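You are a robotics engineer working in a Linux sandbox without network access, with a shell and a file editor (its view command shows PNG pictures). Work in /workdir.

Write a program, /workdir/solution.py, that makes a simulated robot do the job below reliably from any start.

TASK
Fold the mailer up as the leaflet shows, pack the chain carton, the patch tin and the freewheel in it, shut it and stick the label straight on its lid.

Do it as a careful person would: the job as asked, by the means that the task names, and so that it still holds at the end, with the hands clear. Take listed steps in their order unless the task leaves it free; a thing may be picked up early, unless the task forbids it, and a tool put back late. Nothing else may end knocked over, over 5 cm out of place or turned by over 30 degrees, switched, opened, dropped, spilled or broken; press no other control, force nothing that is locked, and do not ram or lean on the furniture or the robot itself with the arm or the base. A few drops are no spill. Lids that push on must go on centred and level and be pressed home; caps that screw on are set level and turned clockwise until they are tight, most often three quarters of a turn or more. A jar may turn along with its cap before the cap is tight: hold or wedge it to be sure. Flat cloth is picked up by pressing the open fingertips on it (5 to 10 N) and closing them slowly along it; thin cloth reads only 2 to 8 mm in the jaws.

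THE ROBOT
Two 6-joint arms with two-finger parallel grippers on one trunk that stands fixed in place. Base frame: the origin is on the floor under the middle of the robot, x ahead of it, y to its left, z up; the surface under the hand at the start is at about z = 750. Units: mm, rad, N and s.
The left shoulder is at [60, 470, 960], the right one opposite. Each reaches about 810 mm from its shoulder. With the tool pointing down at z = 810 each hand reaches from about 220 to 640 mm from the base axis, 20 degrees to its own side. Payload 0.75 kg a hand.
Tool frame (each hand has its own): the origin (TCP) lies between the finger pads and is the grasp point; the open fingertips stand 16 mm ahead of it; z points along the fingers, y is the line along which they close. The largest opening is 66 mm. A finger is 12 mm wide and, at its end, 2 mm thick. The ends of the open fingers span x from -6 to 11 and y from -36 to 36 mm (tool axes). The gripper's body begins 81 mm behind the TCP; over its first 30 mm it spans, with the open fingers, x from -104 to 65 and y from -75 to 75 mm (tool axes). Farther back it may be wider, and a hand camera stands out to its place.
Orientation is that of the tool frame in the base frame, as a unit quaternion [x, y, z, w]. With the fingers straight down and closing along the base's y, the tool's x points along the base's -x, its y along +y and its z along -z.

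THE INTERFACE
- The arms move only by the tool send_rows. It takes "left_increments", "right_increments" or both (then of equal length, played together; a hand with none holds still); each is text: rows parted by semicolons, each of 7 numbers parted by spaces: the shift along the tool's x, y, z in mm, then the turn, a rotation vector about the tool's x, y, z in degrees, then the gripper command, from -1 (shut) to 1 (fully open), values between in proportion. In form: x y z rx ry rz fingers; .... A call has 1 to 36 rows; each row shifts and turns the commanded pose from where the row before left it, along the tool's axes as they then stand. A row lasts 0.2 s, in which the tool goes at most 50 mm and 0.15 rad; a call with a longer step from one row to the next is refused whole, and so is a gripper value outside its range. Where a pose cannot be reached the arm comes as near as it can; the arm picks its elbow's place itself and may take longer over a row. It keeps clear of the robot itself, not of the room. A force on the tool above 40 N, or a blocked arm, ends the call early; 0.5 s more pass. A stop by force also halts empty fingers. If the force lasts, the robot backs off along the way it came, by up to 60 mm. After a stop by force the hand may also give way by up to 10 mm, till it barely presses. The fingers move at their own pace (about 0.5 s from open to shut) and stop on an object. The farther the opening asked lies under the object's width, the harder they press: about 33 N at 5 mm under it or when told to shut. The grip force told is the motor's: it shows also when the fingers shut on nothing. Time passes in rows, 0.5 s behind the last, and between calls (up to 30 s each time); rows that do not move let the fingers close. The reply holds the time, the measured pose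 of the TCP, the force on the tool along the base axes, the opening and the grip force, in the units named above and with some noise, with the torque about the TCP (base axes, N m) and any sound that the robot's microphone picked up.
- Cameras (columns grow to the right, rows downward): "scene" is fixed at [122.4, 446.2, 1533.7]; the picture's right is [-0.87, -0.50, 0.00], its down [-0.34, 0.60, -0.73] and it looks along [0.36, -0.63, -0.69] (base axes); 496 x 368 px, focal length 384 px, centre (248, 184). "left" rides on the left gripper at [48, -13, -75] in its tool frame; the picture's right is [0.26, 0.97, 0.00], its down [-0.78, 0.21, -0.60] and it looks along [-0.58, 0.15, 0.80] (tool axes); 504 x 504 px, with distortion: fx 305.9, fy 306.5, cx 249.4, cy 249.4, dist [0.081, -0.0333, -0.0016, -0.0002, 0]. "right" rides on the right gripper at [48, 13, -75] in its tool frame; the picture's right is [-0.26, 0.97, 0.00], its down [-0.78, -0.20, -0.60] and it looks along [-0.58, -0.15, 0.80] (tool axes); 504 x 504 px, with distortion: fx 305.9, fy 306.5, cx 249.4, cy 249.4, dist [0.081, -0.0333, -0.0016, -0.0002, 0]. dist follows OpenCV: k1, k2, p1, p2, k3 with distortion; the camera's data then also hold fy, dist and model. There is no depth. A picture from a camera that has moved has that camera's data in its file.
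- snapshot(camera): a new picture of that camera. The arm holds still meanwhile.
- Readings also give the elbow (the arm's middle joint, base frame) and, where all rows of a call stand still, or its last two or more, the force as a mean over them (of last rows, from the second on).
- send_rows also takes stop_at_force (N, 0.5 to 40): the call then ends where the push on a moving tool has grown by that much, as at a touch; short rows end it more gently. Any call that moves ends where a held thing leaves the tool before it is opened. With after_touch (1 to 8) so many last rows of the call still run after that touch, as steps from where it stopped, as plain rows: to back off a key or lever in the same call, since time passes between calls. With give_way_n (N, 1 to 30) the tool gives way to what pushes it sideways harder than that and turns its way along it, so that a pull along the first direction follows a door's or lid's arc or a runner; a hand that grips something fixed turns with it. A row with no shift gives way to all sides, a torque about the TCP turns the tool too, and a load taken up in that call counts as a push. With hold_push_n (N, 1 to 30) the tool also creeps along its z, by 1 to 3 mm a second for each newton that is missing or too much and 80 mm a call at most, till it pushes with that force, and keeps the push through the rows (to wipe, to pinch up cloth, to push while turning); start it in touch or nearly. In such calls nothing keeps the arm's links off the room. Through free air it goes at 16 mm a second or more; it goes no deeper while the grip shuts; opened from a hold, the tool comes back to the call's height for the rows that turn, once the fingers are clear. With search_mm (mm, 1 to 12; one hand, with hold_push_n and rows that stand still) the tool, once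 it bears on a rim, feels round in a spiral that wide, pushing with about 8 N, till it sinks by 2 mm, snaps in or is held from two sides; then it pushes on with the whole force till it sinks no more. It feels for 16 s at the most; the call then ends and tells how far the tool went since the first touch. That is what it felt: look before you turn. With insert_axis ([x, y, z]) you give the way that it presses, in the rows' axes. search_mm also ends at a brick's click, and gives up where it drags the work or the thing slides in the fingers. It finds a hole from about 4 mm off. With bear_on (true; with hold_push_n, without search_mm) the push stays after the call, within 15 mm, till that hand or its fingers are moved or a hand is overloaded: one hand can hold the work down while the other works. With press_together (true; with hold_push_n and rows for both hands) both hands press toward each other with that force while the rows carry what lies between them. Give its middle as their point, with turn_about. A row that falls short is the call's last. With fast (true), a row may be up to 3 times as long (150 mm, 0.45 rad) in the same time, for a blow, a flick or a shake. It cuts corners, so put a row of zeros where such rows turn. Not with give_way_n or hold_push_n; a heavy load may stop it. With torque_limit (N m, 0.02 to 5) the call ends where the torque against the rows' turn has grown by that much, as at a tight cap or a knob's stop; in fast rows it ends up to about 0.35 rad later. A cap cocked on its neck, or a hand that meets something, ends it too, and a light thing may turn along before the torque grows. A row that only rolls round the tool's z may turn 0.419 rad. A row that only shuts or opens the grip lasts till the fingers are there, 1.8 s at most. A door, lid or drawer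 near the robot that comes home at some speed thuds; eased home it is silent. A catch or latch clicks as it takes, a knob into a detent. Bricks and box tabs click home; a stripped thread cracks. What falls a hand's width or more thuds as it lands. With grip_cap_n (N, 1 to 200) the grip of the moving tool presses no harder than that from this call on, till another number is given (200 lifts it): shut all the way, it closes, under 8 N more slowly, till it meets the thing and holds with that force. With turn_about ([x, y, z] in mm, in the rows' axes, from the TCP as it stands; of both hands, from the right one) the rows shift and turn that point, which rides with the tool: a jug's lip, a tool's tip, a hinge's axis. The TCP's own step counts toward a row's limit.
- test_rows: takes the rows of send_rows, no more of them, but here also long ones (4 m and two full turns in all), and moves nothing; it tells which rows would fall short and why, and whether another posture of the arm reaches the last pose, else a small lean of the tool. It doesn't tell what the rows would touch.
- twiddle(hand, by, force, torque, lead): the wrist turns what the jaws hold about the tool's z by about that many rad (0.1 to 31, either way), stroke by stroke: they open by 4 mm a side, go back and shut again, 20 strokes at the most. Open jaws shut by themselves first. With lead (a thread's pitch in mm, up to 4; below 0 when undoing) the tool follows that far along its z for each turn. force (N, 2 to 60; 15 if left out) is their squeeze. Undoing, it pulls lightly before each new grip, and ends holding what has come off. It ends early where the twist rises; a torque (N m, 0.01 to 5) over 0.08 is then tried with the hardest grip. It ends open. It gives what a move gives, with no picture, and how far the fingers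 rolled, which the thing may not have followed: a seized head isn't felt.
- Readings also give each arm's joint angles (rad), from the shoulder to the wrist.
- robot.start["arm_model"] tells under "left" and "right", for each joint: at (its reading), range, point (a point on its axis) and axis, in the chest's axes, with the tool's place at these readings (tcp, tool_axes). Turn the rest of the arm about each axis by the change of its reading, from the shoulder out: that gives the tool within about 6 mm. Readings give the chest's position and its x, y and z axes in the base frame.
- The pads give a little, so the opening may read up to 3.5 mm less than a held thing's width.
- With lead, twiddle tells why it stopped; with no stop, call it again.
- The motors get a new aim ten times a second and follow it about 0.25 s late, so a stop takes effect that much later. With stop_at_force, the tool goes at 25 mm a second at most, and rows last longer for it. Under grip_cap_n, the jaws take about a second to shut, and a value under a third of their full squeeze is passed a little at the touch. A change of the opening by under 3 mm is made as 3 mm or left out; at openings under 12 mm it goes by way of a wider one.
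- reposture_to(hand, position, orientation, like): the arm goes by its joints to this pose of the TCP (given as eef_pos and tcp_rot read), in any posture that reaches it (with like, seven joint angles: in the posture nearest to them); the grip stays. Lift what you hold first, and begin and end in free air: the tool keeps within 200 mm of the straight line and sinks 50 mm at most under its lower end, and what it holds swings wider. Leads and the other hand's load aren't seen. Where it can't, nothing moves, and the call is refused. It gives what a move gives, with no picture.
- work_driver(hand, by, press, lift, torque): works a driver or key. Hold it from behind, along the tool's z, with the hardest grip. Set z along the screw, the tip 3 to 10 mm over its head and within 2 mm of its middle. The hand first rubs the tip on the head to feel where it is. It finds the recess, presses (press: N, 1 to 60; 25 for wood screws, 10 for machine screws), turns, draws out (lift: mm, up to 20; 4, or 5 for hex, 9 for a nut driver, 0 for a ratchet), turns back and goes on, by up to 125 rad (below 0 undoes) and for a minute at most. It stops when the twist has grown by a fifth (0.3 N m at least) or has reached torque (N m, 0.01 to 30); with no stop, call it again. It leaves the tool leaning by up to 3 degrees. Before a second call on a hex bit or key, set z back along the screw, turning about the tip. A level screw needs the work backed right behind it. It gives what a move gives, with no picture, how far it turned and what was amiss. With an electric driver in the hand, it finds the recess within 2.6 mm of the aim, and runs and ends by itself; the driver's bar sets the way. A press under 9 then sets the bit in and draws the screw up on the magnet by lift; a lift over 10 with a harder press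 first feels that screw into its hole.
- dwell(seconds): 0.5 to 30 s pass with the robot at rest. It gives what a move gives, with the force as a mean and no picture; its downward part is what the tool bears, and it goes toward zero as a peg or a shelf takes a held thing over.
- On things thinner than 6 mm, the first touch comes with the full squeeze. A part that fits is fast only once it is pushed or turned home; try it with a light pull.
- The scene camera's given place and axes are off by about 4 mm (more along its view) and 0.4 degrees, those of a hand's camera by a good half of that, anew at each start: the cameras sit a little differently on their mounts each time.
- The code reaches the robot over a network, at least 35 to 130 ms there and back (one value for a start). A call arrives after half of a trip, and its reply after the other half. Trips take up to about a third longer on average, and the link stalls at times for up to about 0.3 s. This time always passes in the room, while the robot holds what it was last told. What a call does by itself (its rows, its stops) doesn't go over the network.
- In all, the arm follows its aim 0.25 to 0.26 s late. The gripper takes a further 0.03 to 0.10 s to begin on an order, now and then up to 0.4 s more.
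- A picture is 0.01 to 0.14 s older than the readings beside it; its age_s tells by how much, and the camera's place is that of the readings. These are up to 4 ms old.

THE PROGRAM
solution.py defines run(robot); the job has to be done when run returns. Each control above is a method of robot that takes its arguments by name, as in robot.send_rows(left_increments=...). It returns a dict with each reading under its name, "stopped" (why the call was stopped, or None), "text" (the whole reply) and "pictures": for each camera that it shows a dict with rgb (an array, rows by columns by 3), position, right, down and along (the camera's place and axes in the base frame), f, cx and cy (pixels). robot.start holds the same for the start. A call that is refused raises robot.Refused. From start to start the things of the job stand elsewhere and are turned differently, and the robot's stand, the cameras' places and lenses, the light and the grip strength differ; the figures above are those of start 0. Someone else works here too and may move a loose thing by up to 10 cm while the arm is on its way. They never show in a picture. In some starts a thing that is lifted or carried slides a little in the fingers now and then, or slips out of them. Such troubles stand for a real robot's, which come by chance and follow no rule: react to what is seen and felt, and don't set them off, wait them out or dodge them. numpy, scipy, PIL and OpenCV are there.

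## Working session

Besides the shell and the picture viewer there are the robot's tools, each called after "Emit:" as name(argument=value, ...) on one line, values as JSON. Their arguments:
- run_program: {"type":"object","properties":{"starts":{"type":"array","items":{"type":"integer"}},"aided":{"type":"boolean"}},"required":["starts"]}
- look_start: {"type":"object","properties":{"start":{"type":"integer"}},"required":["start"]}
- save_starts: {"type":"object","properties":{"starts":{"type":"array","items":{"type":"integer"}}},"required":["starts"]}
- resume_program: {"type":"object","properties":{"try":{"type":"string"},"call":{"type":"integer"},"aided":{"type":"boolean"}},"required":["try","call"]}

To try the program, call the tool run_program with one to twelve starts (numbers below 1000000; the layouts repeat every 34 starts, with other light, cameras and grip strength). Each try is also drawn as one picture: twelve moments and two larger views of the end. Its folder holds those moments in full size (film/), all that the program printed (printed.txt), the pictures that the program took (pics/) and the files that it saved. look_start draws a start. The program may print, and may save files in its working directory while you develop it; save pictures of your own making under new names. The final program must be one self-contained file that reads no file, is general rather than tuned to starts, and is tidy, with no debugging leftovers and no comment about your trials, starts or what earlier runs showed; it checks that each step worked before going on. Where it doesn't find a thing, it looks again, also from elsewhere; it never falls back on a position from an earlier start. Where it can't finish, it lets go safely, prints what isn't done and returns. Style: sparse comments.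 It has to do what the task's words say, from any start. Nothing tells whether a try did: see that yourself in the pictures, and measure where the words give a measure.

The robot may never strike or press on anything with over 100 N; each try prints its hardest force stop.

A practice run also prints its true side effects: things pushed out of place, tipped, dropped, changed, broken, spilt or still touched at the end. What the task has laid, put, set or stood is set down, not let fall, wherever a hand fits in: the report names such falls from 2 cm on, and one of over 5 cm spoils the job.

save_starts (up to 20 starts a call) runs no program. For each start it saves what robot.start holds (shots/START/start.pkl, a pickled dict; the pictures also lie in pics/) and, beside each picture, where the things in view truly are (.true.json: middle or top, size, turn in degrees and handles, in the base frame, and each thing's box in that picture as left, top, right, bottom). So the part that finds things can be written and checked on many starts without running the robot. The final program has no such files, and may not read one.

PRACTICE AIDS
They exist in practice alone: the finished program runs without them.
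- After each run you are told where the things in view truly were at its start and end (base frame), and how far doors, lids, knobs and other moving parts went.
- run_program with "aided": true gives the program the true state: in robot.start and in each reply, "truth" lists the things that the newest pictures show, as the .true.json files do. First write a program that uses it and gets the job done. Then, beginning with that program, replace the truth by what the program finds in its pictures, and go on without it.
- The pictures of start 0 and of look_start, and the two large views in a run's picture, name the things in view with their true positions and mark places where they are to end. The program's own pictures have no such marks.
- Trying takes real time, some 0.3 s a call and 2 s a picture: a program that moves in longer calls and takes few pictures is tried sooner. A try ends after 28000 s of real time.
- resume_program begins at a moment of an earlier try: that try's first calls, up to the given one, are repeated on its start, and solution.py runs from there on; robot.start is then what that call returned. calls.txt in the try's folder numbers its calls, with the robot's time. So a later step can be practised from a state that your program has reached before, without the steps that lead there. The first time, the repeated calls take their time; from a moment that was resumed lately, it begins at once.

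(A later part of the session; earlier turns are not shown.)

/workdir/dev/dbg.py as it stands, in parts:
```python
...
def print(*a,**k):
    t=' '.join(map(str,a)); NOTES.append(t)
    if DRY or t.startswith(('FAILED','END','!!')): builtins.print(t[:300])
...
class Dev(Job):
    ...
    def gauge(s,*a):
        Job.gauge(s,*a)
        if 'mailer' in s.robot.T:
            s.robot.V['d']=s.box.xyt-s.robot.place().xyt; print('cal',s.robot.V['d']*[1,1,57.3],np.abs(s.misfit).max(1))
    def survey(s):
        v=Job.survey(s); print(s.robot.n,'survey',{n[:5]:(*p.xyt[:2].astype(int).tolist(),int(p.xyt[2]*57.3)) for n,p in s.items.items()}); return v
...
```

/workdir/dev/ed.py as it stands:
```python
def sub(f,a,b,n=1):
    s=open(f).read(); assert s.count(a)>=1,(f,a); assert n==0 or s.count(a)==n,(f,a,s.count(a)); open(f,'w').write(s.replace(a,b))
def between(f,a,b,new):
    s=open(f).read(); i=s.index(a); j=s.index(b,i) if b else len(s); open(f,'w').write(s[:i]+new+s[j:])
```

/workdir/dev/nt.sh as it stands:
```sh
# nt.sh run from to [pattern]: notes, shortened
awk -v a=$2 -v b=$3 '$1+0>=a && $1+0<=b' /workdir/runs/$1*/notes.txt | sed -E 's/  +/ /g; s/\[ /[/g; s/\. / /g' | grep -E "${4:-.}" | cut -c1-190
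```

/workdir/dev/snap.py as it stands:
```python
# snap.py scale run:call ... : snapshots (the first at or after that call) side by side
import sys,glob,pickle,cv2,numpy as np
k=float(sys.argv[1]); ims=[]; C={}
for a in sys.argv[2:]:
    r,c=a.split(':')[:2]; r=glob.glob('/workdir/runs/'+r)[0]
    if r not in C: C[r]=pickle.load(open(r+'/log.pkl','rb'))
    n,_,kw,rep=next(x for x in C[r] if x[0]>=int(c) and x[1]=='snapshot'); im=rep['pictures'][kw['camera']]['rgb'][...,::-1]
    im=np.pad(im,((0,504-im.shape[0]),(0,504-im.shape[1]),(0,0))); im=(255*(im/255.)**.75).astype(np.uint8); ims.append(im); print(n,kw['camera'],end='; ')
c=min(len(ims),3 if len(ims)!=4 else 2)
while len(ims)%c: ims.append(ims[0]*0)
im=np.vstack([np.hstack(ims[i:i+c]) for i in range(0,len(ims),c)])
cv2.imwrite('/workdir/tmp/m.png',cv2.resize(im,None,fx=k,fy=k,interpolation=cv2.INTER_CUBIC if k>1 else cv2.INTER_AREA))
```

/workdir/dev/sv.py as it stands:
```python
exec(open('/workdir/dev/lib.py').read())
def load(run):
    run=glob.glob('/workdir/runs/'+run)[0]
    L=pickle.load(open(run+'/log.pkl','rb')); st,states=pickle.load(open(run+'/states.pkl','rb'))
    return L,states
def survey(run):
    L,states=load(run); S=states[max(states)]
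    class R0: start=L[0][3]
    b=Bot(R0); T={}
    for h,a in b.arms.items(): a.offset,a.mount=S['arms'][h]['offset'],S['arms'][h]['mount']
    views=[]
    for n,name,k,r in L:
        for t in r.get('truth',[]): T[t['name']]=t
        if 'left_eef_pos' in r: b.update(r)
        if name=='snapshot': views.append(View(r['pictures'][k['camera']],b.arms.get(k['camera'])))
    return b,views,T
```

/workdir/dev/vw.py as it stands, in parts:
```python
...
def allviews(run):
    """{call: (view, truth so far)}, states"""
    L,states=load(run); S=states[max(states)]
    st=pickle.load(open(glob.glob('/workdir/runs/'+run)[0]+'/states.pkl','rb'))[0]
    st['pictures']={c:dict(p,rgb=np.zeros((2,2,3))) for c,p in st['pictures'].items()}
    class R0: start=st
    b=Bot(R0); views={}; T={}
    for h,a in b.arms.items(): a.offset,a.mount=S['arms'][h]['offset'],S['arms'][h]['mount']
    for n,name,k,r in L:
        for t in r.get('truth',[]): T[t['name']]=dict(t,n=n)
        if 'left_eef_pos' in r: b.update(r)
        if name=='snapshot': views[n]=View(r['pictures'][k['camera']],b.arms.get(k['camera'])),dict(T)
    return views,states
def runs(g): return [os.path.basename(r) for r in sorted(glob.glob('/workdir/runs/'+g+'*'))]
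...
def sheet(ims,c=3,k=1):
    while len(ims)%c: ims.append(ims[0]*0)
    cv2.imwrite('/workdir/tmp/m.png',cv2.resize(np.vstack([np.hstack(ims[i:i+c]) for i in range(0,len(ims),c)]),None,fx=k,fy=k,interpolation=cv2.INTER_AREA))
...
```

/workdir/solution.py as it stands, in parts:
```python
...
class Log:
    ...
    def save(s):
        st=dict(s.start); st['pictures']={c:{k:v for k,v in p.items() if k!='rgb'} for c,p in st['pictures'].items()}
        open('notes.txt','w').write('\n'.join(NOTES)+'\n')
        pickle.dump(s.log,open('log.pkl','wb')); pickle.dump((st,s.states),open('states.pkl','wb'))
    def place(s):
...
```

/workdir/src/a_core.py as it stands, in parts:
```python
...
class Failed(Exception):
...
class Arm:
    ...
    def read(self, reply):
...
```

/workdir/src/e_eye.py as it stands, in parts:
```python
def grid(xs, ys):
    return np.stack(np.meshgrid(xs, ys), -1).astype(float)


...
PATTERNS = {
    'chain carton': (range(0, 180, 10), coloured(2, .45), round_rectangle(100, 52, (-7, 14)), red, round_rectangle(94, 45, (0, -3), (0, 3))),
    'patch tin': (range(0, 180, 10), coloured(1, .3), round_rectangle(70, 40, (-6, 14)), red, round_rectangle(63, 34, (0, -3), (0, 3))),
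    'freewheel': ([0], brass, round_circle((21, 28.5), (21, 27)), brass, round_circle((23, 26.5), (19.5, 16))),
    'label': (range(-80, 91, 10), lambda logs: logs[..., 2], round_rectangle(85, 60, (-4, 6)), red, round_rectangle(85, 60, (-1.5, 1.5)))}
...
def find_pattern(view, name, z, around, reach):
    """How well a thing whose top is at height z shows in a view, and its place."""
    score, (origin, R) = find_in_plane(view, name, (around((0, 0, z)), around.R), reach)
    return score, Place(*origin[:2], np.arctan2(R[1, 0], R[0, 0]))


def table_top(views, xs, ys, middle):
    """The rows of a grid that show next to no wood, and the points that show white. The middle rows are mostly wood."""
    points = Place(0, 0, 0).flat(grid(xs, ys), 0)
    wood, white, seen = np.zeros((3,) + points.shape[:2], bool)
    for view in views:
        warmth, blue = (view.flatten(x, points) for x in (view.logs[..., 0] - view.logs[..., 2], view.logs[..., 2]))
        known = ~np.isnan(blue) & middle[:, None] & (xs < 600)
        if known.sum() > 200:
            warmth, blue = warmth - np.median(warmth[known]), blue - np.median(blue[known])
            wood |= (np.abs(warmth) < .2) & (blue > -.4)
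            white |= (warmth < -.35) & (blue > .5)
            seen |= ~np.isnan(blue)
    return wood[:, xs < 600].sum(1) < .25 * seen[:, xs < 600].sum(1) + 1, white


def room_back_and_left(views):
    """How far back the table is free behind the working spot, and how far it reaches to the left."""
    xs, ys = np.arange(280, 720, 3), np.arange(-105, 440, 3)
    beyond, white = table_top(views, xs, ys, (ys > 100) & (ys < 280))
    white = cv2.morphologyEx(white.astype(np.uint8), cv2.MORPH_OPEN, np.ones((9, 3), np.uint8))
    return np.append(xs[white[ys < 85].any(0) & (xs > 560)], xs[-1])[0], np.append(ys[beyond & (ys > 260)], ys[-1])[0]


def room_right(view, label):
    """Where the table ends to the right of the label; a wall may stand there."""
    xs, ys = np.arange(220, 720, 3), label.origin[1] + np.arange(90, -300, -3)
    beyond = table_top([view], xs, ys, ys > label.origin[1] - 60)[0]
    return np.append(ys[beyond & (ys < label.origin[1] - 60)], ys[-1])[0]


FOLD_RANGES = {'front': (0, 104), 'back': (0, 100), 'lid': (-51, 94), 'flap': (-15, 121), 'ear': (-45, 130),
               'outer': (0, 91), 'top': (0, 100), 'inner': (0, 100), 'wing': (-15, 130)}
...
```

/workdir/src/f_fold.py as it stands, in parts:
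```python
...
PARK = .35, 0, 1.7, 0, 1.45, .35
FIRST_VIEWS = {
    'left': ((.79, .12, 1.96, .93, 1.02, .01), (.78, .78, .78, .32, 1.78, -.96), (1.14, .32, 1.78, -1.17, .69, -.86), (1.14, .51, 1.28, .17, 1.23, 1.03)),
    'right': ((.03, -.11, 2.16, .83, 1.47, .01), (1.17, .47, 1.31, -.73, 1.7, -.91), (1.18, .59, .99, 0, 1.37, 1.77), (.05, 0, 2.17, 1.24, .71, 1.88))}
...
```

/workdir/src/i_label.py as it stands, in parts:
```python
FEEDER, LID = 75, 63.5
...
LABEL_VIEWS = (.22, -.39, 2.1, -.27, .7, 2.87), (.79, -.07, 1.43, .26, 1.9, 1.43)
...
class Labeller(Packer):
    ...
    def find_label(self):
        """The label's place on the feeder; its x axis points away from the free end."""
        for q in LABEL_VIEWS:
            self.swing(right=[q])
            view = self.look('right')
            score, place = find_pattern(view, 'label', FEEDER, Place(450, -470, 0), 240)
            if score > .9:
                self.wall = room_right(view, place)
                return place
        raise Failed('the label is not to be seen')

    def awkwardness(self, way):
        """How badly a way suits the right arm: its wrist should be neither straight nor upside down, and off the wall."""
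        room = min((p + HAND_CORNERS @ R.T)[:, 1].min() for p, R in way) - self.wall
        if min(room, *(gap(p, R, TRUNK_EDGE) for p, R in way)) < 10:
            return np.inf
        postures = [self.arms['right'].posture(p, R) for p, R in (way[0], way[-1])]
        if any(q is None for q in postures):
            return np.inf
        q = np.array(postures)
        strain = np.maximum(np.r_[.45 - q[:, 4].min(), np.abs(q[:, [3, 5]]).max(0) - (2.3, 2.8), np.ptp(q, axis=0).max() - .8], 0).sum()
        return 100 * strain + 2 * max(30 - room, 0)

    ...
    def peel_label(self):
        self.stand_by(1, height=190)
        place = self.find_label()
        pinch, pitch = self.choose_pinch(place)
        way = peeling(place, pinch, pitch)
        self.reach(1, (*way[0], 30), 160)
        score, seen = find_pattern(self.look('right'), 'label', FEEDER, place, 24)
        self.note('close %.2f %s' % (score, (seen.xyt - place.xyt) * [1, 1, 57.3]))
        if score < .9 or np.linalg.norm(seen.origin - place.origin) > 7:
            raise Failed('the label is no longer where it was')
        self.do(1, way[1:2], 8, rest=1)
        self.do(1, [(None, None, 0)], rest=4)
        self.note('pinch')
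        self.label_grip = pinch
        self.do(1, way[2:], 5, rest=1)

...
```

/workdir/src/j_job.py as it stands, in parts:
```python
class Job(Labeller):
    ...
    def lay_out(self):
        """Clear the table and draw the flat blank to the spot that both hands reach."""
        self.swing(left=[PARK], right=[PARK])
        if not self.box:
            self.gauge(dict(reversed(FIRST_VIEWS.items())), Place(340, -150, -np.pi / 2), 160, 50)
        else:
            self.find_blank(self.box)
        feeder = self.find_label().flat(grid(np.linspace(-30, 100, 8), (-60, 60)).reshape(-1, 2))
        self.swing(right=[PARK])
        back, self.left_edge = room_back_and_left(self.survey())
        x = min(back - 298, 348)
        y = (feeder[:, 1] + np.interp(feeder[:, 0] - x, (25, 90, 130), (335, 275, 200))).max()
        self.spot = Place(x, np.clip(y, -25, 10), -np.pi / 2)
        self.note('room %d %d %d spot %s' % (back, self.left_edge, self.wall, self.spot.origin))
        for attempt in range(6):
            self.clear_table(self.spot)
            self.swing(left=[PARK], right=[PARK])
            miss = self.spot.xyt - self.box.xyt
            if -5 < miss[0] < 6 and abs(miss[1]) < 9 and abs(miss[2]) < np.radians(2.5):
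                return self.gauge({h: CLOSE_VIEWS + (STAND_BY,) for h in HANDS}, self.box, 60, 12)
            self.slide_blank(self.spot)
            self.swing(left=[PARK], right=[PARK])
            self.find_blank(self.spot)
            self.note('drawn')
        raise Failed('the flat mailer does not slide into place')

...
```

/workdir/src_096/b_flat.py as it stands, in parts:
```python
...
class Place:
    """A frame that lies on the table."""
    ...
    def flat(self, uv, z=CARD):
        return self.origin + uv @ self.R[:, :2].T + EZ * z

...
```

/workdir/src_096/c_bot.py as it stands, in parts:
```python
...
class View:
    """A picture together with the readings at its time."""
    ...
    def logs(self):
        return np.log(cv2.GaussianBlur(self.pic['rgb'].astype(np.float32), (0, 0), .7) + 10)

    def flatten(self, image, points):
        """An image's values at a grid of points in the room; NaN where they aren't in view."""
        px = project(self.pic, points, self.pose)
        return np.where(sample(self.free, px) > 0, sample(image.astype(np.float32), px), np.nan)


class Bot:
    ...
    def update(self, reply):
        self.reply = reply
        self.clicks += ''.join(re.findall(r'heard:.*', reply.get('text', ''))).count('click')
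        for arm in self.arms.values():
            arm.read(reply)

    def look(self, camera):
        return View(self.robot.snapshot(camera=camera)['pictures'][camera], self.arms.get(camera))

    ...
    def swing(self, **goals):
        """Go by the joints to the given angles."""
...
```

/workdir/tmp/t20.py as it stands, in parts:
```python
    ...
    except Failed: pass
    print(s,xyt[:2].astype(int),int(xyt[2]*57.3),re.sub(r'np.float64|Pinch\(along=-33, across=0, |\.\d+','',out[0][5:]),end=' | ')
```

View /workdir/tmp/m.png

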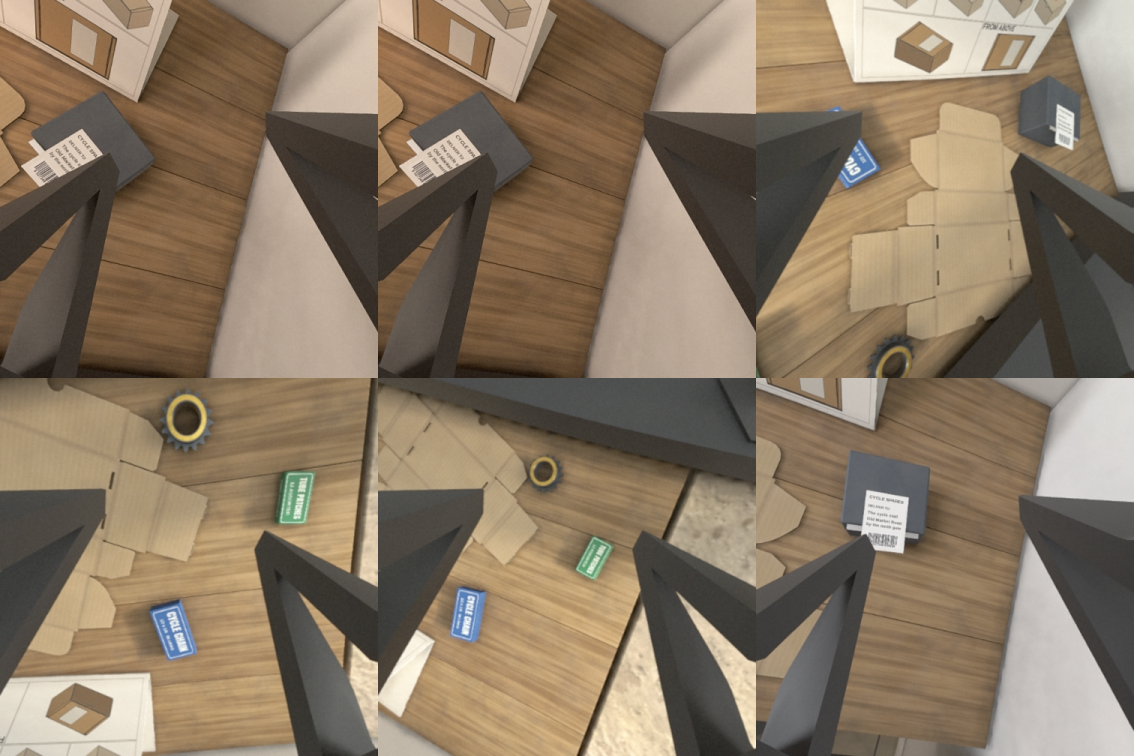

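```bash
cd /workdir && cat > dev/rp.py <<'E'
# replay: a robot that hands out a run's logged replies in order
exec(open('/workdir/dev/vw.py').read())
class Stop(Exception): pass
class Replay:
    Refused=Stop
    def __init__(s,run):
        s.L=pickle.load(open(glob.glob('/workdir/runs/'+run)[0]+'/log.pkl','rb')); s.start=s.L[0][3]; s.i=0; s.T={}
    def __getattr__(s,n):
        def f(**k):
            while True:
                s.i+=1; _,name,kw,r=s.L[s.i]
                for t in r.get('truth',[]): s.T[t['name']]=t
                if not (name=='snapshot' and kw['camera']=='scene'): break
            if name!=n: raise Stop('%d %s %s'%(s.i,name,n))
            return r
        return f
def calibrated(run):
    """a Job after the first gauge, and all views of the run under that calibration"""
    r=Replay(run); b=Job(r); b.swing(left=[PARK],right=[PARK])
    b.gauge(dict(reversed(FIRST_VIEWS.items())), Place(340, -150, -np.pi / 2), 160, 50)
    return b,r
E
cat > tmp/t22.py <<'E'
exec(open('/workdir/dev/rp.py').read())
out={}
for run in runs('097'):
    b,r=calibrated(run)
    b.swing(right=[LABEL_VIEWS[0]]); v=b.look('right'); b.swing(right=[PARK])
    score,place=find_pattern(v,'label',FEEDER,Place(450,-470,0),240)
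    views=b.survey()
    out[run]=(v,place.xyt,views,{n:p.xyt for n,p in b.items.items()})
    xs, ys = np.arange(220, 720, 3), place.origin[1] + np.arange(90, -300, -3)
    beyond = table_top([v], xs, ys, ys > place.origin[1] - 60)[0]
    print(run,'%.2f'%score,place.xyt,''.join('#' if x else '.' for x in beyond),room_right(v,place),room_back_and_left(views))
import copyreg
pickle.dump({k:[[(x.pic,x.pose,x.free,x.logs) for x in [v[0]]+v[2]],v[1],v[3]] for k,v in out.items()},open('tmp/room.pkl','wb'))
E
time python tmp/t22.py
```

```text
097_start1 1.41 [ 513.93 -372.26    0.17] ######################################################################################################################...#######.# -435.2571771298502 (np.int64(673), np.int64(393))
097_start10 1.64 [ 543.26 -466.04    0.54] .........................................................................................######################################### -643.0437822173509 (np.int64(718), np.int64(390))
097_start12 1.61 [ 317.58 -614.9     0.35] ........................................................................########################################################## -740.8971989348781 (np.int64(625), np.int64(294))
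097_start13 1.46 [ 594.   -467.      0.58] .......................................................................................########################################### -638.0 (np.int64(676), np.int64(393))
097_start17 0.94 [ 605.31 -358.88   -0.12] .................................................###########################################################################...... -421.87844627563317 (np.int64(562), np.int64(390))
097_start2 1.75 [ 532.31 -403.14   -0.51] ............#############.....................................................................................#################### -643.1375644347017 (np.int64(691), np.int64(387))
097_start22 1.52 [ 435.9  -479.42    0.31] ....................................................................................############################################## -641.4183707342222 (np.int64(673), np.int64(396))
097_start5 1.69 [ 386.31 -463.88   -0.17] ...........................................................................................................................####### -742.8784462756332 (np.int64(646), np.int64(291))
097_start8 1.48 [ 336.18 -441.55   -0.3 ] ................................................................................................################################## -639.5549837694282 (np.int64(697), np.int64(390))
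097_start9 0.90 [ 497.42 -414.4    -0.58] ...............###########...............................................................................................######### -687.4 (np.int64(676), np.int64(345))
real	0m34.583s
user	0m33.292s
sys	0m1.472s
```

```bash
cd /workdir && cat > tmp/t23.py <<'E'
exec(open('/workdir/dev/rp.py').read())
D=pickle.load(open('tmp/room.pkl','rb'))
def mk(t):
    v=View(t[0]); v.__dict__.update(free=t[2],logs=t[3]); v.__class__=type('V',(View,),{'pose':t[1]}); return v
ims=[]
for run,(vs,lab,items) in D.items():
    v=mk(vs[0])
    xs, ys = np.arange(200, 760, 3), np.arange(-250, -850, -3)
    P=Place(0,0,0).flat(grid(xs,ys),0)
    im=np.dstack([np.nan_to_num(v.flatten(v.pic['rgb'][...,c],P)) for c in (2,1,0)]).astype(np.uint8)
    w=np.nan_to_num(v.flatten(v.logs[...,0]-v.logs[...,2],P))
    ims.append(np.vstack([im,np.dstack([np.clip(w*255,0,255).astype(np.uint8)]*3)]))
sheet(ims,5,1.2)
E
python tmp/t23.py
```

```text
(no output)
```

View /workdir/tmp/m.png

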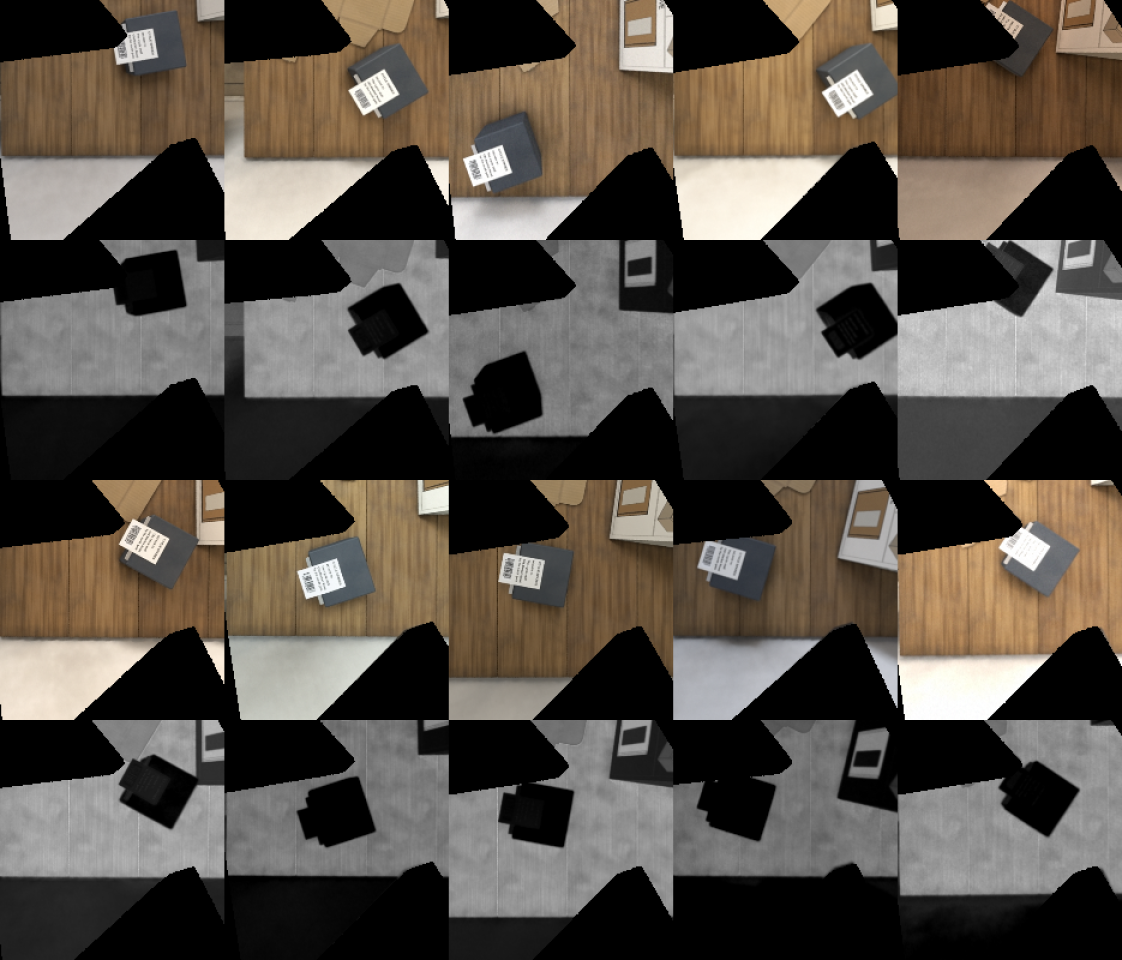

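```bash
cd /workdir && grep -E "grip \(|close .*r \[|!!|held|label " runs/097_start{22,1,9,12,2,10,13}/notes.txt | sed -E 's/  +/ /g; s/\[ /[/g; s/\. / /g; s/runs.097_//; s/.notes.txt//; s/np.float64//' | cut -c1-125
```

```text
start22:304 close 1.60 [-0.9 0 0 ] r [210.4 -13.7 162.3] e[-0.2 -2.1 -2.1] F[0 0 0] w66 [351 -41 751 y-86 t0] LBE90 LOW90 LWT
start22:!! 309 pack ('patch tin',): the patch tin has slipped out
start22:452 grip ((23.34888049047298), Pinch(along=-33, across=0, slant=-40), 35) r [386.5 62.9 317.7] e[1.5 0.4 -3.1] F[0 7 
start22:455 close 0.87 [1.8 -2.6 -2 ] r [433.5 -15.9 92.1] e[-2.6 0.9 -2.5] F[3 -3 5] w30 [359 -38 751 y-87 t0] BW91 FW89 LLW
start22:!! 455 stick_label (): the label is no longer where it was
start22:464 grip ((23.806963355193556), Pinch(along=-33, across=0, slant=-40), 35) r [384.3 65 318.3] e[0.8 -1.1 -2.5] F[-1 7
start22:467 close 0.84 [1.1 -3.5 -2 ] r [433.4 -12.4 92.3] e[-2 -0.5 -2.2] F[2 -3 5] w30 [359 -38 751 y-87 t0] BW91 FW89 LLW9
start22:!! 467 stick_label (): the label is no longer where it was
start22:476 grip ((23.73611708860225), Pinch(along=-33, across=0, slant=-40), 35) r [385 62.6 318.1] e[0.5 -0.1 -2.7] F[-2 6 
start22:479 close 0.89 [0.9 -2.9 -2 ] r [432.3 -14.8 92.9] e[-3.6 0.9 -1.7] F[2 -3 5] w30 [359 -38 751 y-87 t0] BW91 FW89 LLW
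start22:!! 479 stick_label (): the label is no longer where it was
start22:488 grip ((23.825989055605213), Pinch(along=-33, across=0, slant=-40), 35) r [383.3 61.1 318.9] e[-1.3 -1.1 -1.9] F[-
start22:491 close 0.85 [0.9 -2.9 -2 ] r [432.7 -15.6 93.4] e[-3.1 0.7 -1.2] F[1 -4 6] w30 [359 -38 751 y-87 t0] BW91 FW89 LLW
start22:!! 491 stick_label (): the label is no longer where it was
start22:FAILED 491 the label is no longer where it was ['label', 'work', 'stick_label']
start1:!! 181 overfold_front (): the front has sprung back
start1:!! 201 overfold_front (): the front has sprung back
start1:351 close 1.70 [0.7 0.7 0 ] r [223.7 -1.9 158.2] e[0.7 -2.1 -1.2] F[1 -2 0] w66 [347 -30 751 y-90 t0] BW89 FW89 L-29 R
start1:492 grip ((78.23114816749856), Pinch(along=-33, across=0, slant=-40), 30) r [377.8 66.7 316.2] e[-1 0.4 -2.8] F[-1 7 2
start1:495 close 1.17 [-0.6 -0.8 -1 ] r [317 69.9 91.1] e[-2.7 0.8 -1.2] F[3 -3 5] w30 [372 -39 751 y-90 t0] BW91 FW89 LLW97 
start1:!! 501 stick_label (): the right hand cannot reach [346 -56 910.]
start1:509 held 1.20 4 r [20.8 -30.6 153.8] e[0.8 1.4 3.8] F[4 -1 2] w0 [372 -39 751 y-90 t0] BW91 FW89 LIW92 LLW97 LOW90 LWT
start1:529 label 0.79 [1.6 -1.6 0 ] -2.0 l [-291.6 -20.8 171.5] e[-0 -1.2 2.4] F[2 5 -2] w66 [372 -39 751 y-90 t0] BW91 FW89 
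start9:!! 33 lay_out (): the chain carton is not in the fingers
start9:!! 197 overfold_front (): the front has sprung back
start9:!! 217 overfold_front (): the front has sprung back
start9:!! 237 overfold_front (): the front has sprung back
start9:384 close 1.59 [0 0 0.] r [224.8 -9.5 154.3] e[1.1 -2.8 -2.5] F[1 -1 2] w66 [352 -31 751 y-90 t0] BW90 FW89 LBE90 L-30
start9:525 grip ((0.0), Pinch(along=-33, across=0, slant=10), 35) r [391.1 76 315.8] e[0.5 0.3 -2.2] F[-2 8 3] w66 [371 -26 7
start9:528 close 1.27 [-1.7 1.2 0 ] r [357.7 65 97.7] e[-1.8 -1.1 -1.9] F[-1 1 4] w30 [371 -26 751 y-91 t0] BW91 FW89 LOW90 L
start9:537 held 1.22 4 r [22.8 -33.4 145.1] e[2.8 -1.4 -4.9] F[2 -1 2] w0 [371 -26 751 y-91 t0] BW91 FW89 LIW97 LLW97 LOW90 L
start9:557 label 0.75 [2.3 -3 0 ] -2.0 l [-280.7 -28.8 169.9] e[-0.8 -1.9 -1.1] F[2 4 -3] w66 [371 -28 751 y-91 t0] BW91 FW89
start12:!! 189 overfold_front (): the front has sprung back
start12:!! 209 overfold_front (): the front has sprung back
start12:!! 311 lift_side (-1,): stopped in row 3 (left hand): the force on the tool passed its limit at 40 N (the readings ar
start12:!! 325 lift_side (-1,): stopped in row 4 (left hand): the force on the tool passed its limit at 40 N (the readings ar
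start12:403 close 1.72 [-0.2 -1.4 0 ] r [230.2 -8.6 149.9] e[0.6 -3.1 -3.1] F[1 -2 2] w66 [350 -27 751 y-91 t0] LBE90 LFE90 L
start12:!! 449 pack ('chain carton',): the left hand cannot reach [557 206 860.]
start12:!! 462 pack ('chain carton',): the left hand cannot reach [557 206 860.]
start12:!! 475 pack ('chain carton',): the left hand cannot reach [557 206 860.]
start12:566 grip ((72.16580061581507), Pinch(along=-33, across=0, slant=-20), 60) r [390 72 316.9] e[0.6 -1.6 -2.2] F[-2 7 3]
start12:568 close 1.47 [-5.3 -0.4 1 ] r [581.9 -118.7 105 ] e[-3.2 -1.6 -4.6] F[1 -2 5] w29 [362 -29 751 y-89 t0] BW91 FW89 L
start12:578 held 1.29 6 r [22.6 -31.1 144.4] e[2.6 0.9 -5.6] F[1 0 2] w0 [362 -29 751 y-89 t0] BW91 FW89 LIW97 LLW97 LOW90 LW
start12:598 label 0.74 [0.6 3 0 ] -1.0 l [-288.3 -9.3 166.7] e[-0.3 -2.6 2.1] F[0 -4 -3] w66 [362 -32 751 y-89 t0] BW91 FW89 
start2:235 squeezed r [87.5 -1.4 20.8] e[0 0 0.] F[-2 2 0] w14 [349 -24 751 y-92 t0] LBE90 LFE90 RBE90 RFE90 RIW109 ROW90 RWT
start2:271 squeezed l [-85.9 -1.4 23.7] e[0 0 0.] F[3 2 0] w15 [350 -27 751 y-92 t0] LBE90 LFE90 LIW106 LOW90 LWT70 RBE90 RFE
start2:303 close 1.68 [0.8 -0.4 0 ] r [226.8 -0.2 167.2] e[-2.2 -0.1 8.6] F[0 0 0] w66 [350 -27 751 y-92 t0] LBE90 LIW98 LOW9
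start2:431 grip ((0.0), Pinch(along=-33, across=0, slant=10), 35) r [389.9 103.1 315.1] e[-1.6 0.3 -1.4] F[-4 8 3] w66 [356 -
start2:434 close 1.43 [-0.6 0.3 0 ] r [344.3 124.9 99.3] e[-2.9 -1.6 -0.3] F[0 2 5] w30 [356 -24 751 y-92 t0] BW91 FW89 LLW99
start2:443 held 1.25 5 r [23.5 -32.6 143.2] e[3.5 -0.6 -6.8] F[5 -1 2] w0 [356 -24 751 y-92 t0] BW91 FW89 LIW98 LLW99 LOW90 L
start2:463 label 0.77 [3.8 2.1 0 ] -2.0 l [-282 -26.6 151.7] e[-0.8 -0.8 0.3] F[2 5 -4] w66 [356 -25 751 y-93 t0] BW91 FW89 L
start10:!! 181 overfold_front (): the front has sprung back
start10:!! 197 overfold_front (): the front has sprung back
start10:!! 213 overfold_front (): the front has sprung back
start10:299 squeezed r [87.2 0.5 21.9] e[0 0 0.] F[-1 2 1] w12 [345 -22 752 y-89 t0] LBE89 LFE90 RBE90 RFE90 RIW105 ROW90 RWT
start10:335 squeezed l [-89.4 0.4 22.1] e[0 0 0.] F[3 1 1] w14 [346 -27 752 y-89 t0] LBE90 LFE90 LIW105 LOW90 LWT70 RBE90 RFE
start10:367 close 1.63 [0.7 0.1 0 ] r [227.7 -9.9 161 ] e[0.7 -1.3 4.5] F[-1 -2 0] w66 [347 -27 751 y-89 t0] LBE90 LIW85 LOW9
start10:504 grip ((57.003434635674715), Pinch(along=-33, across=0, slant=-10), 60) r [395 65.8 312.7] e[-0.2 0.2 -2.4] F[-2 8
start10:506 close 1.50 [-1.8 -1.1 -1 ] r [458.3 110.7 108.9] e[-2.6 -0.7 -2.2] F[0 1 5] w30 [354 -37 751 y-88 t0] BW91 FW89 L
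start10:516 held 1.05 5 r [22.2 -32 144 ] e[2.2 0 -6 ] F[-1 1 3] w0 [354 -37 751 y-88 t0] BW91 FW89 LIW86 LLW96 LOW90 LWT94 L
start10:536 label 0.85 [0.7 0 0 ] 1.0 l [-281.3 -21.1 168.7] e[-1.7 -1.1 0.1] F[3 5 -4] w66 [354 -37 751 y-88 t0] BW91 FW89 L
start13:239 squeezed r [87.8 -0.4 23.3] e[0 0 0.] F[-3 1 0] w14 [347 -16 751 y-99 t0] LBE91 LFE91 RBE90 RFE90 RIW109 ROW90 RW
start13:291 squeezed l [-89 -2 22.2] e[0 0 0.] F[-5 -2 -1] w14 [347 -29 752 y-91 t0] FW88 LBE90 LFE90 LIW106 LOW90 LWT70 RBE9
start13:323 close 1.59 [0.5 0.5 0 ] r [221.9 1.1 166.8] e[-2.7 -0.4 5.6] F[-1 -1 1] w66 [349 -29 751 y-91 t0] LBE90 LFE90 LIW
start13:451 grip ((53.77871464282819), Pinch(along=-33, across=0, slant=-20), 60) r [388.2 72.5 312.4] e[0.4 -0.5 -6 ] F[-2 7
start13:453 close 1.23 [0.3 -1.7 0 ] r [456 170.3 105.4] e[-1.8 0.7 -4.2] F[-1 2 4] w30 [361 -32 751 y-89 t0] BW91 FW89 LLW98
start13:463 held 1.26 4 r [22.8 -32.4 143.6] e[2.8 -0.4 -6.4] F[0 0 3] w0 [361 -32 751 y-89 t0] BW91 FW89 LIW90 LLW98 LOW90 L
start13:483 label 0.97 [1.4 0 0 ] -2.0 l [-286 -9.3 164.2] e[-0.2 -0.7 -0.2] F[3 7 -4] w66 [361 -32 751 y-89 t0] BW91 FW89 LI
```

```bash
cd /workdir && python dev/snap.py .7 097_start22:455 097_start1:495 097_start9:557 097_start1:528 097_start12:597 097_start22:451
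```

```text
455 right; 495 right; 557 left; 529 left; 598 left; 452 right; 
```

View /workdir/tmp/m.png

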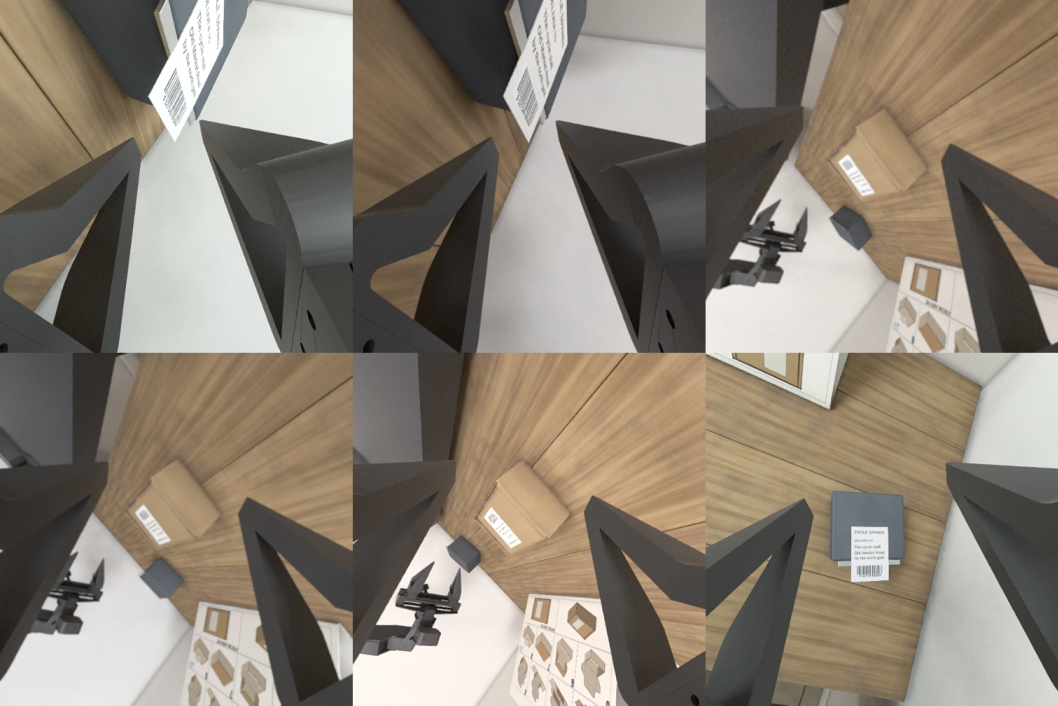

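```bash
cd /workdir && cat > tmp/p.py <<'E'
exec(open('dev/ed.py').read())
between('src/e_eye.py','def table_top(','FOLD_RANGES','''def table_colours(views, xs, ys):
    """Warmth and brightness of a grid on the table in each view, measured from those of the wood."""
    points, colours = Place(0, 0, 0).flat(grid(xs, ys), 0), []
    for view in views:
        warmth, blue = (view.flatten(x, points) for x in (view.logs[..., 0] - view.logs[..., 2], view.logs[..., 2]))
        seen = ~np.isnan(blue) & (xs < 600)
        if seen.sum() > 200:
            wood = seen & (warmth > np.percentile(warmth[seen], 80) - .15)
            colours.append((warmth - np.median(warmth[wood]), blue - np.median(blue[wood])))
    return np.array(colours).swapaxes(0, 1)


def table_end(views, xs, ys):
    """The first of the rows of a grid from which on there is no wood."""
    warmth, blue = table_colours(views, xs, ys)
    wood, seen = ((np.abs(warmth) < .17) & (blue > -.4)).any(0).sum(1), (~np.isnan(blue)).any(0).sum(1)
    beyond = np.convolve(wood < .25 * seen + 1, np.ones(3))[2:] == 3
    return np.append(ys[beyond], ys[-1])[0]


def room_behind(views, things):
    """How far back the table is free of the white leaflet behind the working spot."""
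    xs, ys = np.arange(280, 720, 3), np.arange(-105, 280, 3)
    warmth, blue = table_colours(views, xs, ys)
    white = ((warmth < -.3) & (blue > .5)).any(0) & (ys < 85)[:, None] & (xs > 600)
    for thing in things:
        white &= np.linalg.norm(grid(xs, ys) - thing.origin[:2], axis=2) > 75
    white = cv2.morphologyEx(white.astype(np.uint8), cv2.MORPH_OPEN, np.ones((9, 3), np.uint8))
    return np.append(xs[white.any(0)], xs[-1])[0]


''')
sub('src/j_job.py','''        back, self.left_edge = room_back_and_left(self.survey())
''','''        views = self.survey()
        back, self.left_edge = room_behind(views, self.items.values()), table_end(views, np.arange(280, 600, 3), np.arange(200, 440, 3))
''')
between('src/i_label.py','        for q in LABEL_VIEWS:','    def awkwardness','''        views, found = [], []
        for q in LABEL_VIEWS:
            self.swing(right=[q])
            views.append(self.look('right'))
            found.append(find_pattern(views[-1], 'label', FEEDER, Place(450, -470, 0), 240))
            score, place = max(found, key=lambda f: f[0])
            if score > 1.3:
                break
        if score < .75:
            raise Failed('the label is not to be seen')
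        self.wall = table_end(views[:1], np.arange(220, 600, 3), np.arange(min(place.origin[1] - 60, -480), -900, -3))
        return place

''')
sub('src/i_label.py','if score < .9 or np','if score < .55 or np')
E
python tmp/p.py; cat > tmp/t23.py <<'E'
exec(open('/workdir/dev/rp.py').read())
D=pickle.load(open('tmp/room.pkl','rb'))
def mk(t):
    v=View(t[0]); v.__dict__.update(free=t[2],logs=t[3]); v.__class__=type('V',(View,),{'pose':t[1]}); return v
for run,(vs,lab,items) in D.items():
    vs=[mk(v) for v in vs]
    fp=max(find_pattern(vs[0],'label',FEEDER,Place(x,y,0),40)[0] for x in range(250,700,80) for y in range(-700,-230,80) if np.hypot(x-lab[0],y-lab[1])>110)
    print(run,int(table_end(vs[:1],np.arange(220,600,3),np.arange(min(lab[1]-60,-480),-900,-3))),room_behind(vs[1:],[Place(*p) for p in items.values()]),table_end(vs[1:],np.arange(280,600,3),np.arange(200,440,3)),'fp %.2f'%fp)
E
python tmp/t23.py
```

```text
097_start1 -639 673 395 fp 0.79
097_start10 -643 718 389 fp 0.00
097_start12 -740 625 293 fp 0.86
097_start13 -638 676 395 fp 0.79
097_start17 -642 628 392 fp 0.78
097_start2 -642 691 398 fp 0.83
097_start22 -638 676 395 fp 0.84
097_start5 -742 646 290 fp 0.93
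097_start8 -639 697 389 fp 0.85
097_start9 -687 676 344 fp 0.00
```

```bash
cd /workdir && cat > tmp/t23.py <<'E'
exec(open('/workdir/dev/rp.py').read())
D=pickle.load(open('tmp/room.pkl','rb'))
def mk(t):
    v=View(t[0]); v.__dict__.update(free=t[2],logs=t[3]); v.__class__=type('V',(View,),{'pose':t[1]}); return v
P=PATTERNS['label']
for run,(vs,lab,items) in D.items():
    vs=[mk(v) for v in vs]; o=run
    for k,f in ((1,red),(2.5,red),(2.5,lambda l:2*l[...,0]),(2.5,lambda l:2*l[...,1])):
        PATTERNS['label']=(P[0],lambda l:k*l[...,2],P[2],f,P[4])
        fp=max(find_pattern(vs[0],'label',FEEDER,Place(x,y,0),40)[0] for x in range(250,700,80) for y in range(-700,-230,80) if np.hypot(x-lab[0],y-lab[1])>110)
        s,p=find_pattern(vs[0],'label',FEEDER,Place(450,-470,0),240)
        o+=' | %.2f fp %.2f %s'%(s,fp,np.round((p.xyt-lab)*[1,1,57.3]).astype(int))
    print(o)
E
python tmp/t23.py
```

```text
097_start1 | 1.41 fp 0.79 [0 0 0] | 1.45 fp 0.82 [0 0 0] | 1.62 fp 1.01 [0 0 0] | 1.62 fp 1.02 [0 0 0]
097_start10 | 1.64 fp 0.00 [0 0 0] | 1.67 fp 0.59 [0 0 0] | 1.97 fp 0.71 [0 0 0] | 1.97 fp 0.80 [0 0 0]
097_start12 | 1.61 fp 0.86 [0 0 0] | 1.64 fp 0.91 [0 0 0] | 1.95 fp 1.05 [0 0 0] | 1.96 fp 1.05 [0 0 0]
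097_start13 | 1.46 fp 0.79 [0 0 0] | 1.52 fp 0.81 [0 0 0] | 1.93 fp 1.01 [ 0 -1  0] | 1.95 fp 1.03 [ 0 -1  0]
097_start17 | 0.94 fp 0.78 [0 0 0] | 0.97 fp 0.79 [0 0 0] | 1.18 fp 0.85 [0 0 0] | 1.19 fp 0.85 [0 0 0]
097_start2 | 1.75 fp 0.83 [0 0 0] | 1.81 fp 0.90 [0 0 0] | 1.98 fp 1.01 [0 0 1] | 1.99 fp 1.00 [0 0 1]
097_start22 | 1.52 fp 0.84 [0 0 0] | 1.66 fp 0.83 [0 0 0] | 1.97 fp 1.01 [0 0 0] | 1.98 fp 1.02 [0 0 0]
097_start5 | 1.69 fp 0.93 [0 0 0] | 1.74 fp 1.04 [0 0 0] | 1.98 fp 1.21 [-1  0 -1] | 1.98 fp 1.24 [-1  0 -1]
097_start8 | 1.48 fp 0.85 [0 0 0] | 1.58 fp 0.95 [0 0 0] | 1.87 fp 1.09 [0 0 0] | 1.88 fp 1.11 [0 0 1]
097_start9 | 0.90 fp 0.00 [0 0 0] | 1.11 fp 0.00 [ 0  0 -1] | 1.41 fp 0.00 [-1  0 -1] | 1.44 fp 0.00 [-1  0  0]
```

```bash
cd /workdir && cp solution.py tmp/sol097.py && grep -n "^def pk" tmp/sol097.py | cut -c1-120 && cat > tmp/t24.py <<'E'
import sys,os,pickle,glob
run=sys.argv[1]
src=open('/workdir/tmp/sol097.py').read()
exec(compile(src,'sol','exec'))
def pk(v): return ('N',tuple(v)) if isinstance(v,Pinch) else ('P',v.xyt) if isinstance(v,Place) else {k:pk(x) for k,x in v.items()} if isinstance(v,dict) else v
name=sys.argv[1]
class Rp:
    Refused=KeyError
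    def __init__(s): s.L=pickle.load(open('/workdir/runs/'+name+'/log.pkl','rb')); s.start=s.L[0][3]; s.i=0
    def __getattr__(s,n):
        def f(**k):
            s.i+=1; _,nm,kw,r=s.L[s.i]; assert nm==n,(s.i,nm,n); return r
        return f
REC=[]; old=find_in_plane; rp=Rp()
def find_in_plane(view,nm,plane,reach):
    out=old(view,nm,plane,reach)
    if nm=='label': REC.append((rp.i,(view.pic,view.pose,view.free,view.logs),plane,reach,out))
    return out
os.makedirs('/workdir/tmp/rp_'+name,exist_ok=True); os.chdir('/workdir/tmp/rp_'+name)
try: run(rp)
finally:
    os.replace('states.pkl','/workdir/runs/'+name+'/states.pkl'); os.remove('log.pkl'); pickle.dump(REC,open('rec.pkl','wb'))
E
export OMP_NUM_THREADS=1 OPENBLAS_NUM_THREADS=1; (for s in 1 9 22; do python tmp/t24.py 097_start$s; done > tmp/o1.txt 2>&1 &) ; (for s in 12 10; do python tmp/t24.py 097_start$s; done > tmp/o2.txt 2>&1 &); sh dev/nt.sh 097_start5 195 300 | cut -c1-200
```

```text
1863:def pk(v): return ('P',v.xyt) if isinstance(v,Place) else {k:pk(x) for k,x in v.items()} if isinstance(v,dict) else
199 == t574 v2 s0.21 err [0.5 -3 0 ] RB+7 | [354 -27 752 y-88 t0] LFE91 RBE102 RFE92 
204 closed r [199.4 -14.8 3.8] e[3.8 0.2 0.5] F[14 -9 10] w49 [355 -29 751 y-89 t0] FW89 LBE102 LFE91 RFE92 
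205 pried r [186.1 -14.6 43.6] e[2.5 0.4 1.3] F[11 -4 -2] w48 [355 -29 751 y-89 t0] FW89 LBE102 LFE91 RFE92 RIW24 RWT15 
206 side r [201.9 -15 14.3] e[0.2 -0 0.7] F[-1 2 3] w58 [355 -29 751 y-89 t0] FW89 LBE102 LFE91 RIW6 
208 side r [64.6 -14.5 63.1] e[8.3 2.2 -1.9] F[18 -8 7] w59 [355 -29 751 y-89 t0] FW88 LBE102 LFE91 RFE108 RIW8 ROW91 
218 == t628 v4 s0.20 err [0 -2.5 -0.3] RB+7 | [356 -28 752 y-88 t0] LBE102 LFE91 RBE102 RFE92 RIW8 ROW49 
222 pinched l [-99.2 97.3 35.3] e[-0.9 3.1 0.8] F[10 12 0] w2 [357 -28 751 y-89 t0] FW88 LBE76 RBE102 RFE85 ROW47 
223 turned l [-100.7 60.9 53 ] e[-2.4 3 1.5] F[6 6 0] w2 [356 -28 751 y-88 t0] FW88 LBE76 LFE91 RBE102 RFE85 ROW47 
225 free l [-98.3 69.2 49.2] e[0 0.8 -0.8] F[-8 -5 1] w44 [355 -28 751 y-88 t0] BW16 FW88 LBE82 LFE91 RBE102 RFE85 ROW47 
226 pinched l [-100.3 82.3 48 ] e[-1.9 2.8 4.5] F[-5 -7 -2] w2 [356 -28 752 y-88 t0] BW17 FW88 LBE76 RBE102 RFE85 ROW47 
227 turned l [-100.2 43 51.2] e[-1.8 1.8 4.2] F[5 2 3] w2 [356 -28 751 y-88 t0] FW88 LBE77 LFE91 RBE102 RFE85 ROW47 
229 free l [-99 52.9 48.8] e[-0.6 1.9 -0.3] F[-6 -5 2] w44 [357 -28 751 y-89 t0] BW26 FW88 LBE82 LFE91 RBE102 RFE85 ROW47 
230 pinched l [-92.1 70.8 46 ] e[-0.9 2.6 0.2] F[-13 -11 1] w2 [357 -28 751 y-89 t0] BW25 FW88 LBE89 LFE91 RBE102 RFE85 ROW47 
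231 turned l [-92.6 34 41.3] e[-1.4 2.1 1 ] F[5 3 2] w2 [357 -28 751 y-89 t0] BW71 FW88 LBE88 LFE91 RBE102 RFE85 ROW47 
232 stop l [-93.2 24.5 32.6] e[-1.9 3.7 2.2] F[6 5 20] w2 [357 -28 751 y-89 t0] BW86 FW88 LBE88 LFE91 RBE102 RFE85 ROW47 
233 eased l [-93.1 26.3 34.7] e[0 -1.1 -0.5] F[0 0 -1] w2 [357 -28 751 y-89 t0] BW82 FW88 LBE87 LFE90 RBE102 RFE85 ROW47 
237 == t692 v1 s0.30 err [-0.5 -2.5 0 ] | [358 -28 752 y-88 t1] BW81 FW88 LBE88 LFE90 RIW8 
239 upright r [134.4 -0.9 85.3] e[2.8 0.6 0.1] F[6 -5 2] w56 [359 -28 753 y-88 t1] LBE88 LFE90 RFE89 RIW11 ROW83 RWT4 
241 curl r [104.8 -2.1 72.9] e[-1.9 -0.7 4.7] F[11 -9 12] w55 [359 -26 751 y-88 t0] LBE88 LFE89 RBE102 RFE90 RIW27 RLW-6 ROW90 RWT30 
243 curl r [103.6 -2.3 58 ] e[-0.1 -0.9 1 ] F[-1 -2 10] w56 [359 -26 751 y-88 t0] LBE89 LFE89 RBE102 RFE90 RIW21 ROW87 RWT91 
245 curl r [87.8 0 40.7] e[-2.1 1.7 3.5] F[3 -2 4] w53 [359 -26 752 y-88 t0] LBE88 LFE89 RBE92 RFE90 RIW39 ROW89 RWT98 
247 squeezed r [86.7 -1.8 22.1] e[-0.3 2.2 3.1] F[-7 5 -2] w15 [358 -29 752 y-87 t0] LBE87 LFE88 RBE90 RFE89 RIW98 ROW89 RWT74 
254 == t736 v2 s0.19 err [-1 -1.5 0.5] RB+19 RO-46 RT-68 RI-105 | [357 -28 751 y-88 t0] RBE90 RFE90 RIW109 ROW90 RWT70 stops so far: 1, the hardest at 40 N
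256 pinched l [-89.1 27.5 36.4] e[2.2 2.6 1.1] F[-9 -4 2] w2 [358 -30 752 y-89 t0] BW82 FW87 LBE89 LFE88 stops so far: 1, the hardest at 40 N
257 turned l [-91.1 23.5 33.2] e[0.2 1.9 1.4] F[3 3 3] w2 [358 -29 752 y-88 t0] BW88 FW87 LBE88 LFE88 stops so far: 1, the hardest at 40 N
258 stop l [-91.9 21.8 30.4] e[-0.6 2.2 1.1] F[-3 1 18] w2 [358 -29 752 y-88 t0] BW91 FW87 LBE87 LFE88 stops so far: 1, the hardest at 40 N
259 eased l [-92.3 23.3 32.5] e[-0.5 -1.1 -0.8] F[0 1 -2] w2 [359 -29 752 y-88 t1] BW88 FW87 LBE87 LFE88 stops so far: 1, the hardest at 40 N
265 == t760 v2 s0.21 err [-2 -2 -0.3] RT-53 | [360 -28 753 y-87 t1] BW87 FW87 LBE87 LFE88 RWT54 stops so far: 1, the hardest at 40 N
267 upright r [132.4 -1.2 81 ] e[0.9 0.3 -4.2] F[6 -6 2] w56 [360 -28 754 y-88 t1] LBE87 LFE88 RBE90 RFE89 RIW62 ROW51 RWT54 stops so far: 1, the hardest at 40 N
269 curl r [104.7 -5.4 62.6] e[-2 -4 -5.7] F[8 -8 6] w56 [362 -26 751 y-86 t0] LBE87 LFE88 RBE90 RFE95 RIW62 ROW52 RWT57 stops so far: 1, the hardest at 40 N
271 curl r [101.3 -3.8 61.4] e[-2.4 -2.4 4.3] F[6 -9 20] w55 [363 -26 751 y-86 t0] LBE88 LFE88 RBE108 RFE108 RIW73 ROW56 RWT46 stops so far: 1, the hardest at 40 N
282 == t798 v4 s-0.00 err [-19 -12 -3.3] RB+7 RO+8 RT-48 RI-60 | [377 -18 788 y-84 t41] FW87 LBE88 LFE88 RBE102 RFE92 RIW63 ROW51 RWT49 stops so far: 2, the hardest at 40 N
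292 == t827 v4 s0.00 err [-19 -12 -3.3] RB+7 RO+8 RT-48 RI-60 | [377 -18 788 y-84 t41] FW87 LBE88 LFE88 RBE102 RFE92 RIW63 ROW51 RWT49 stops so far: 2, the hardest at 40 N
```

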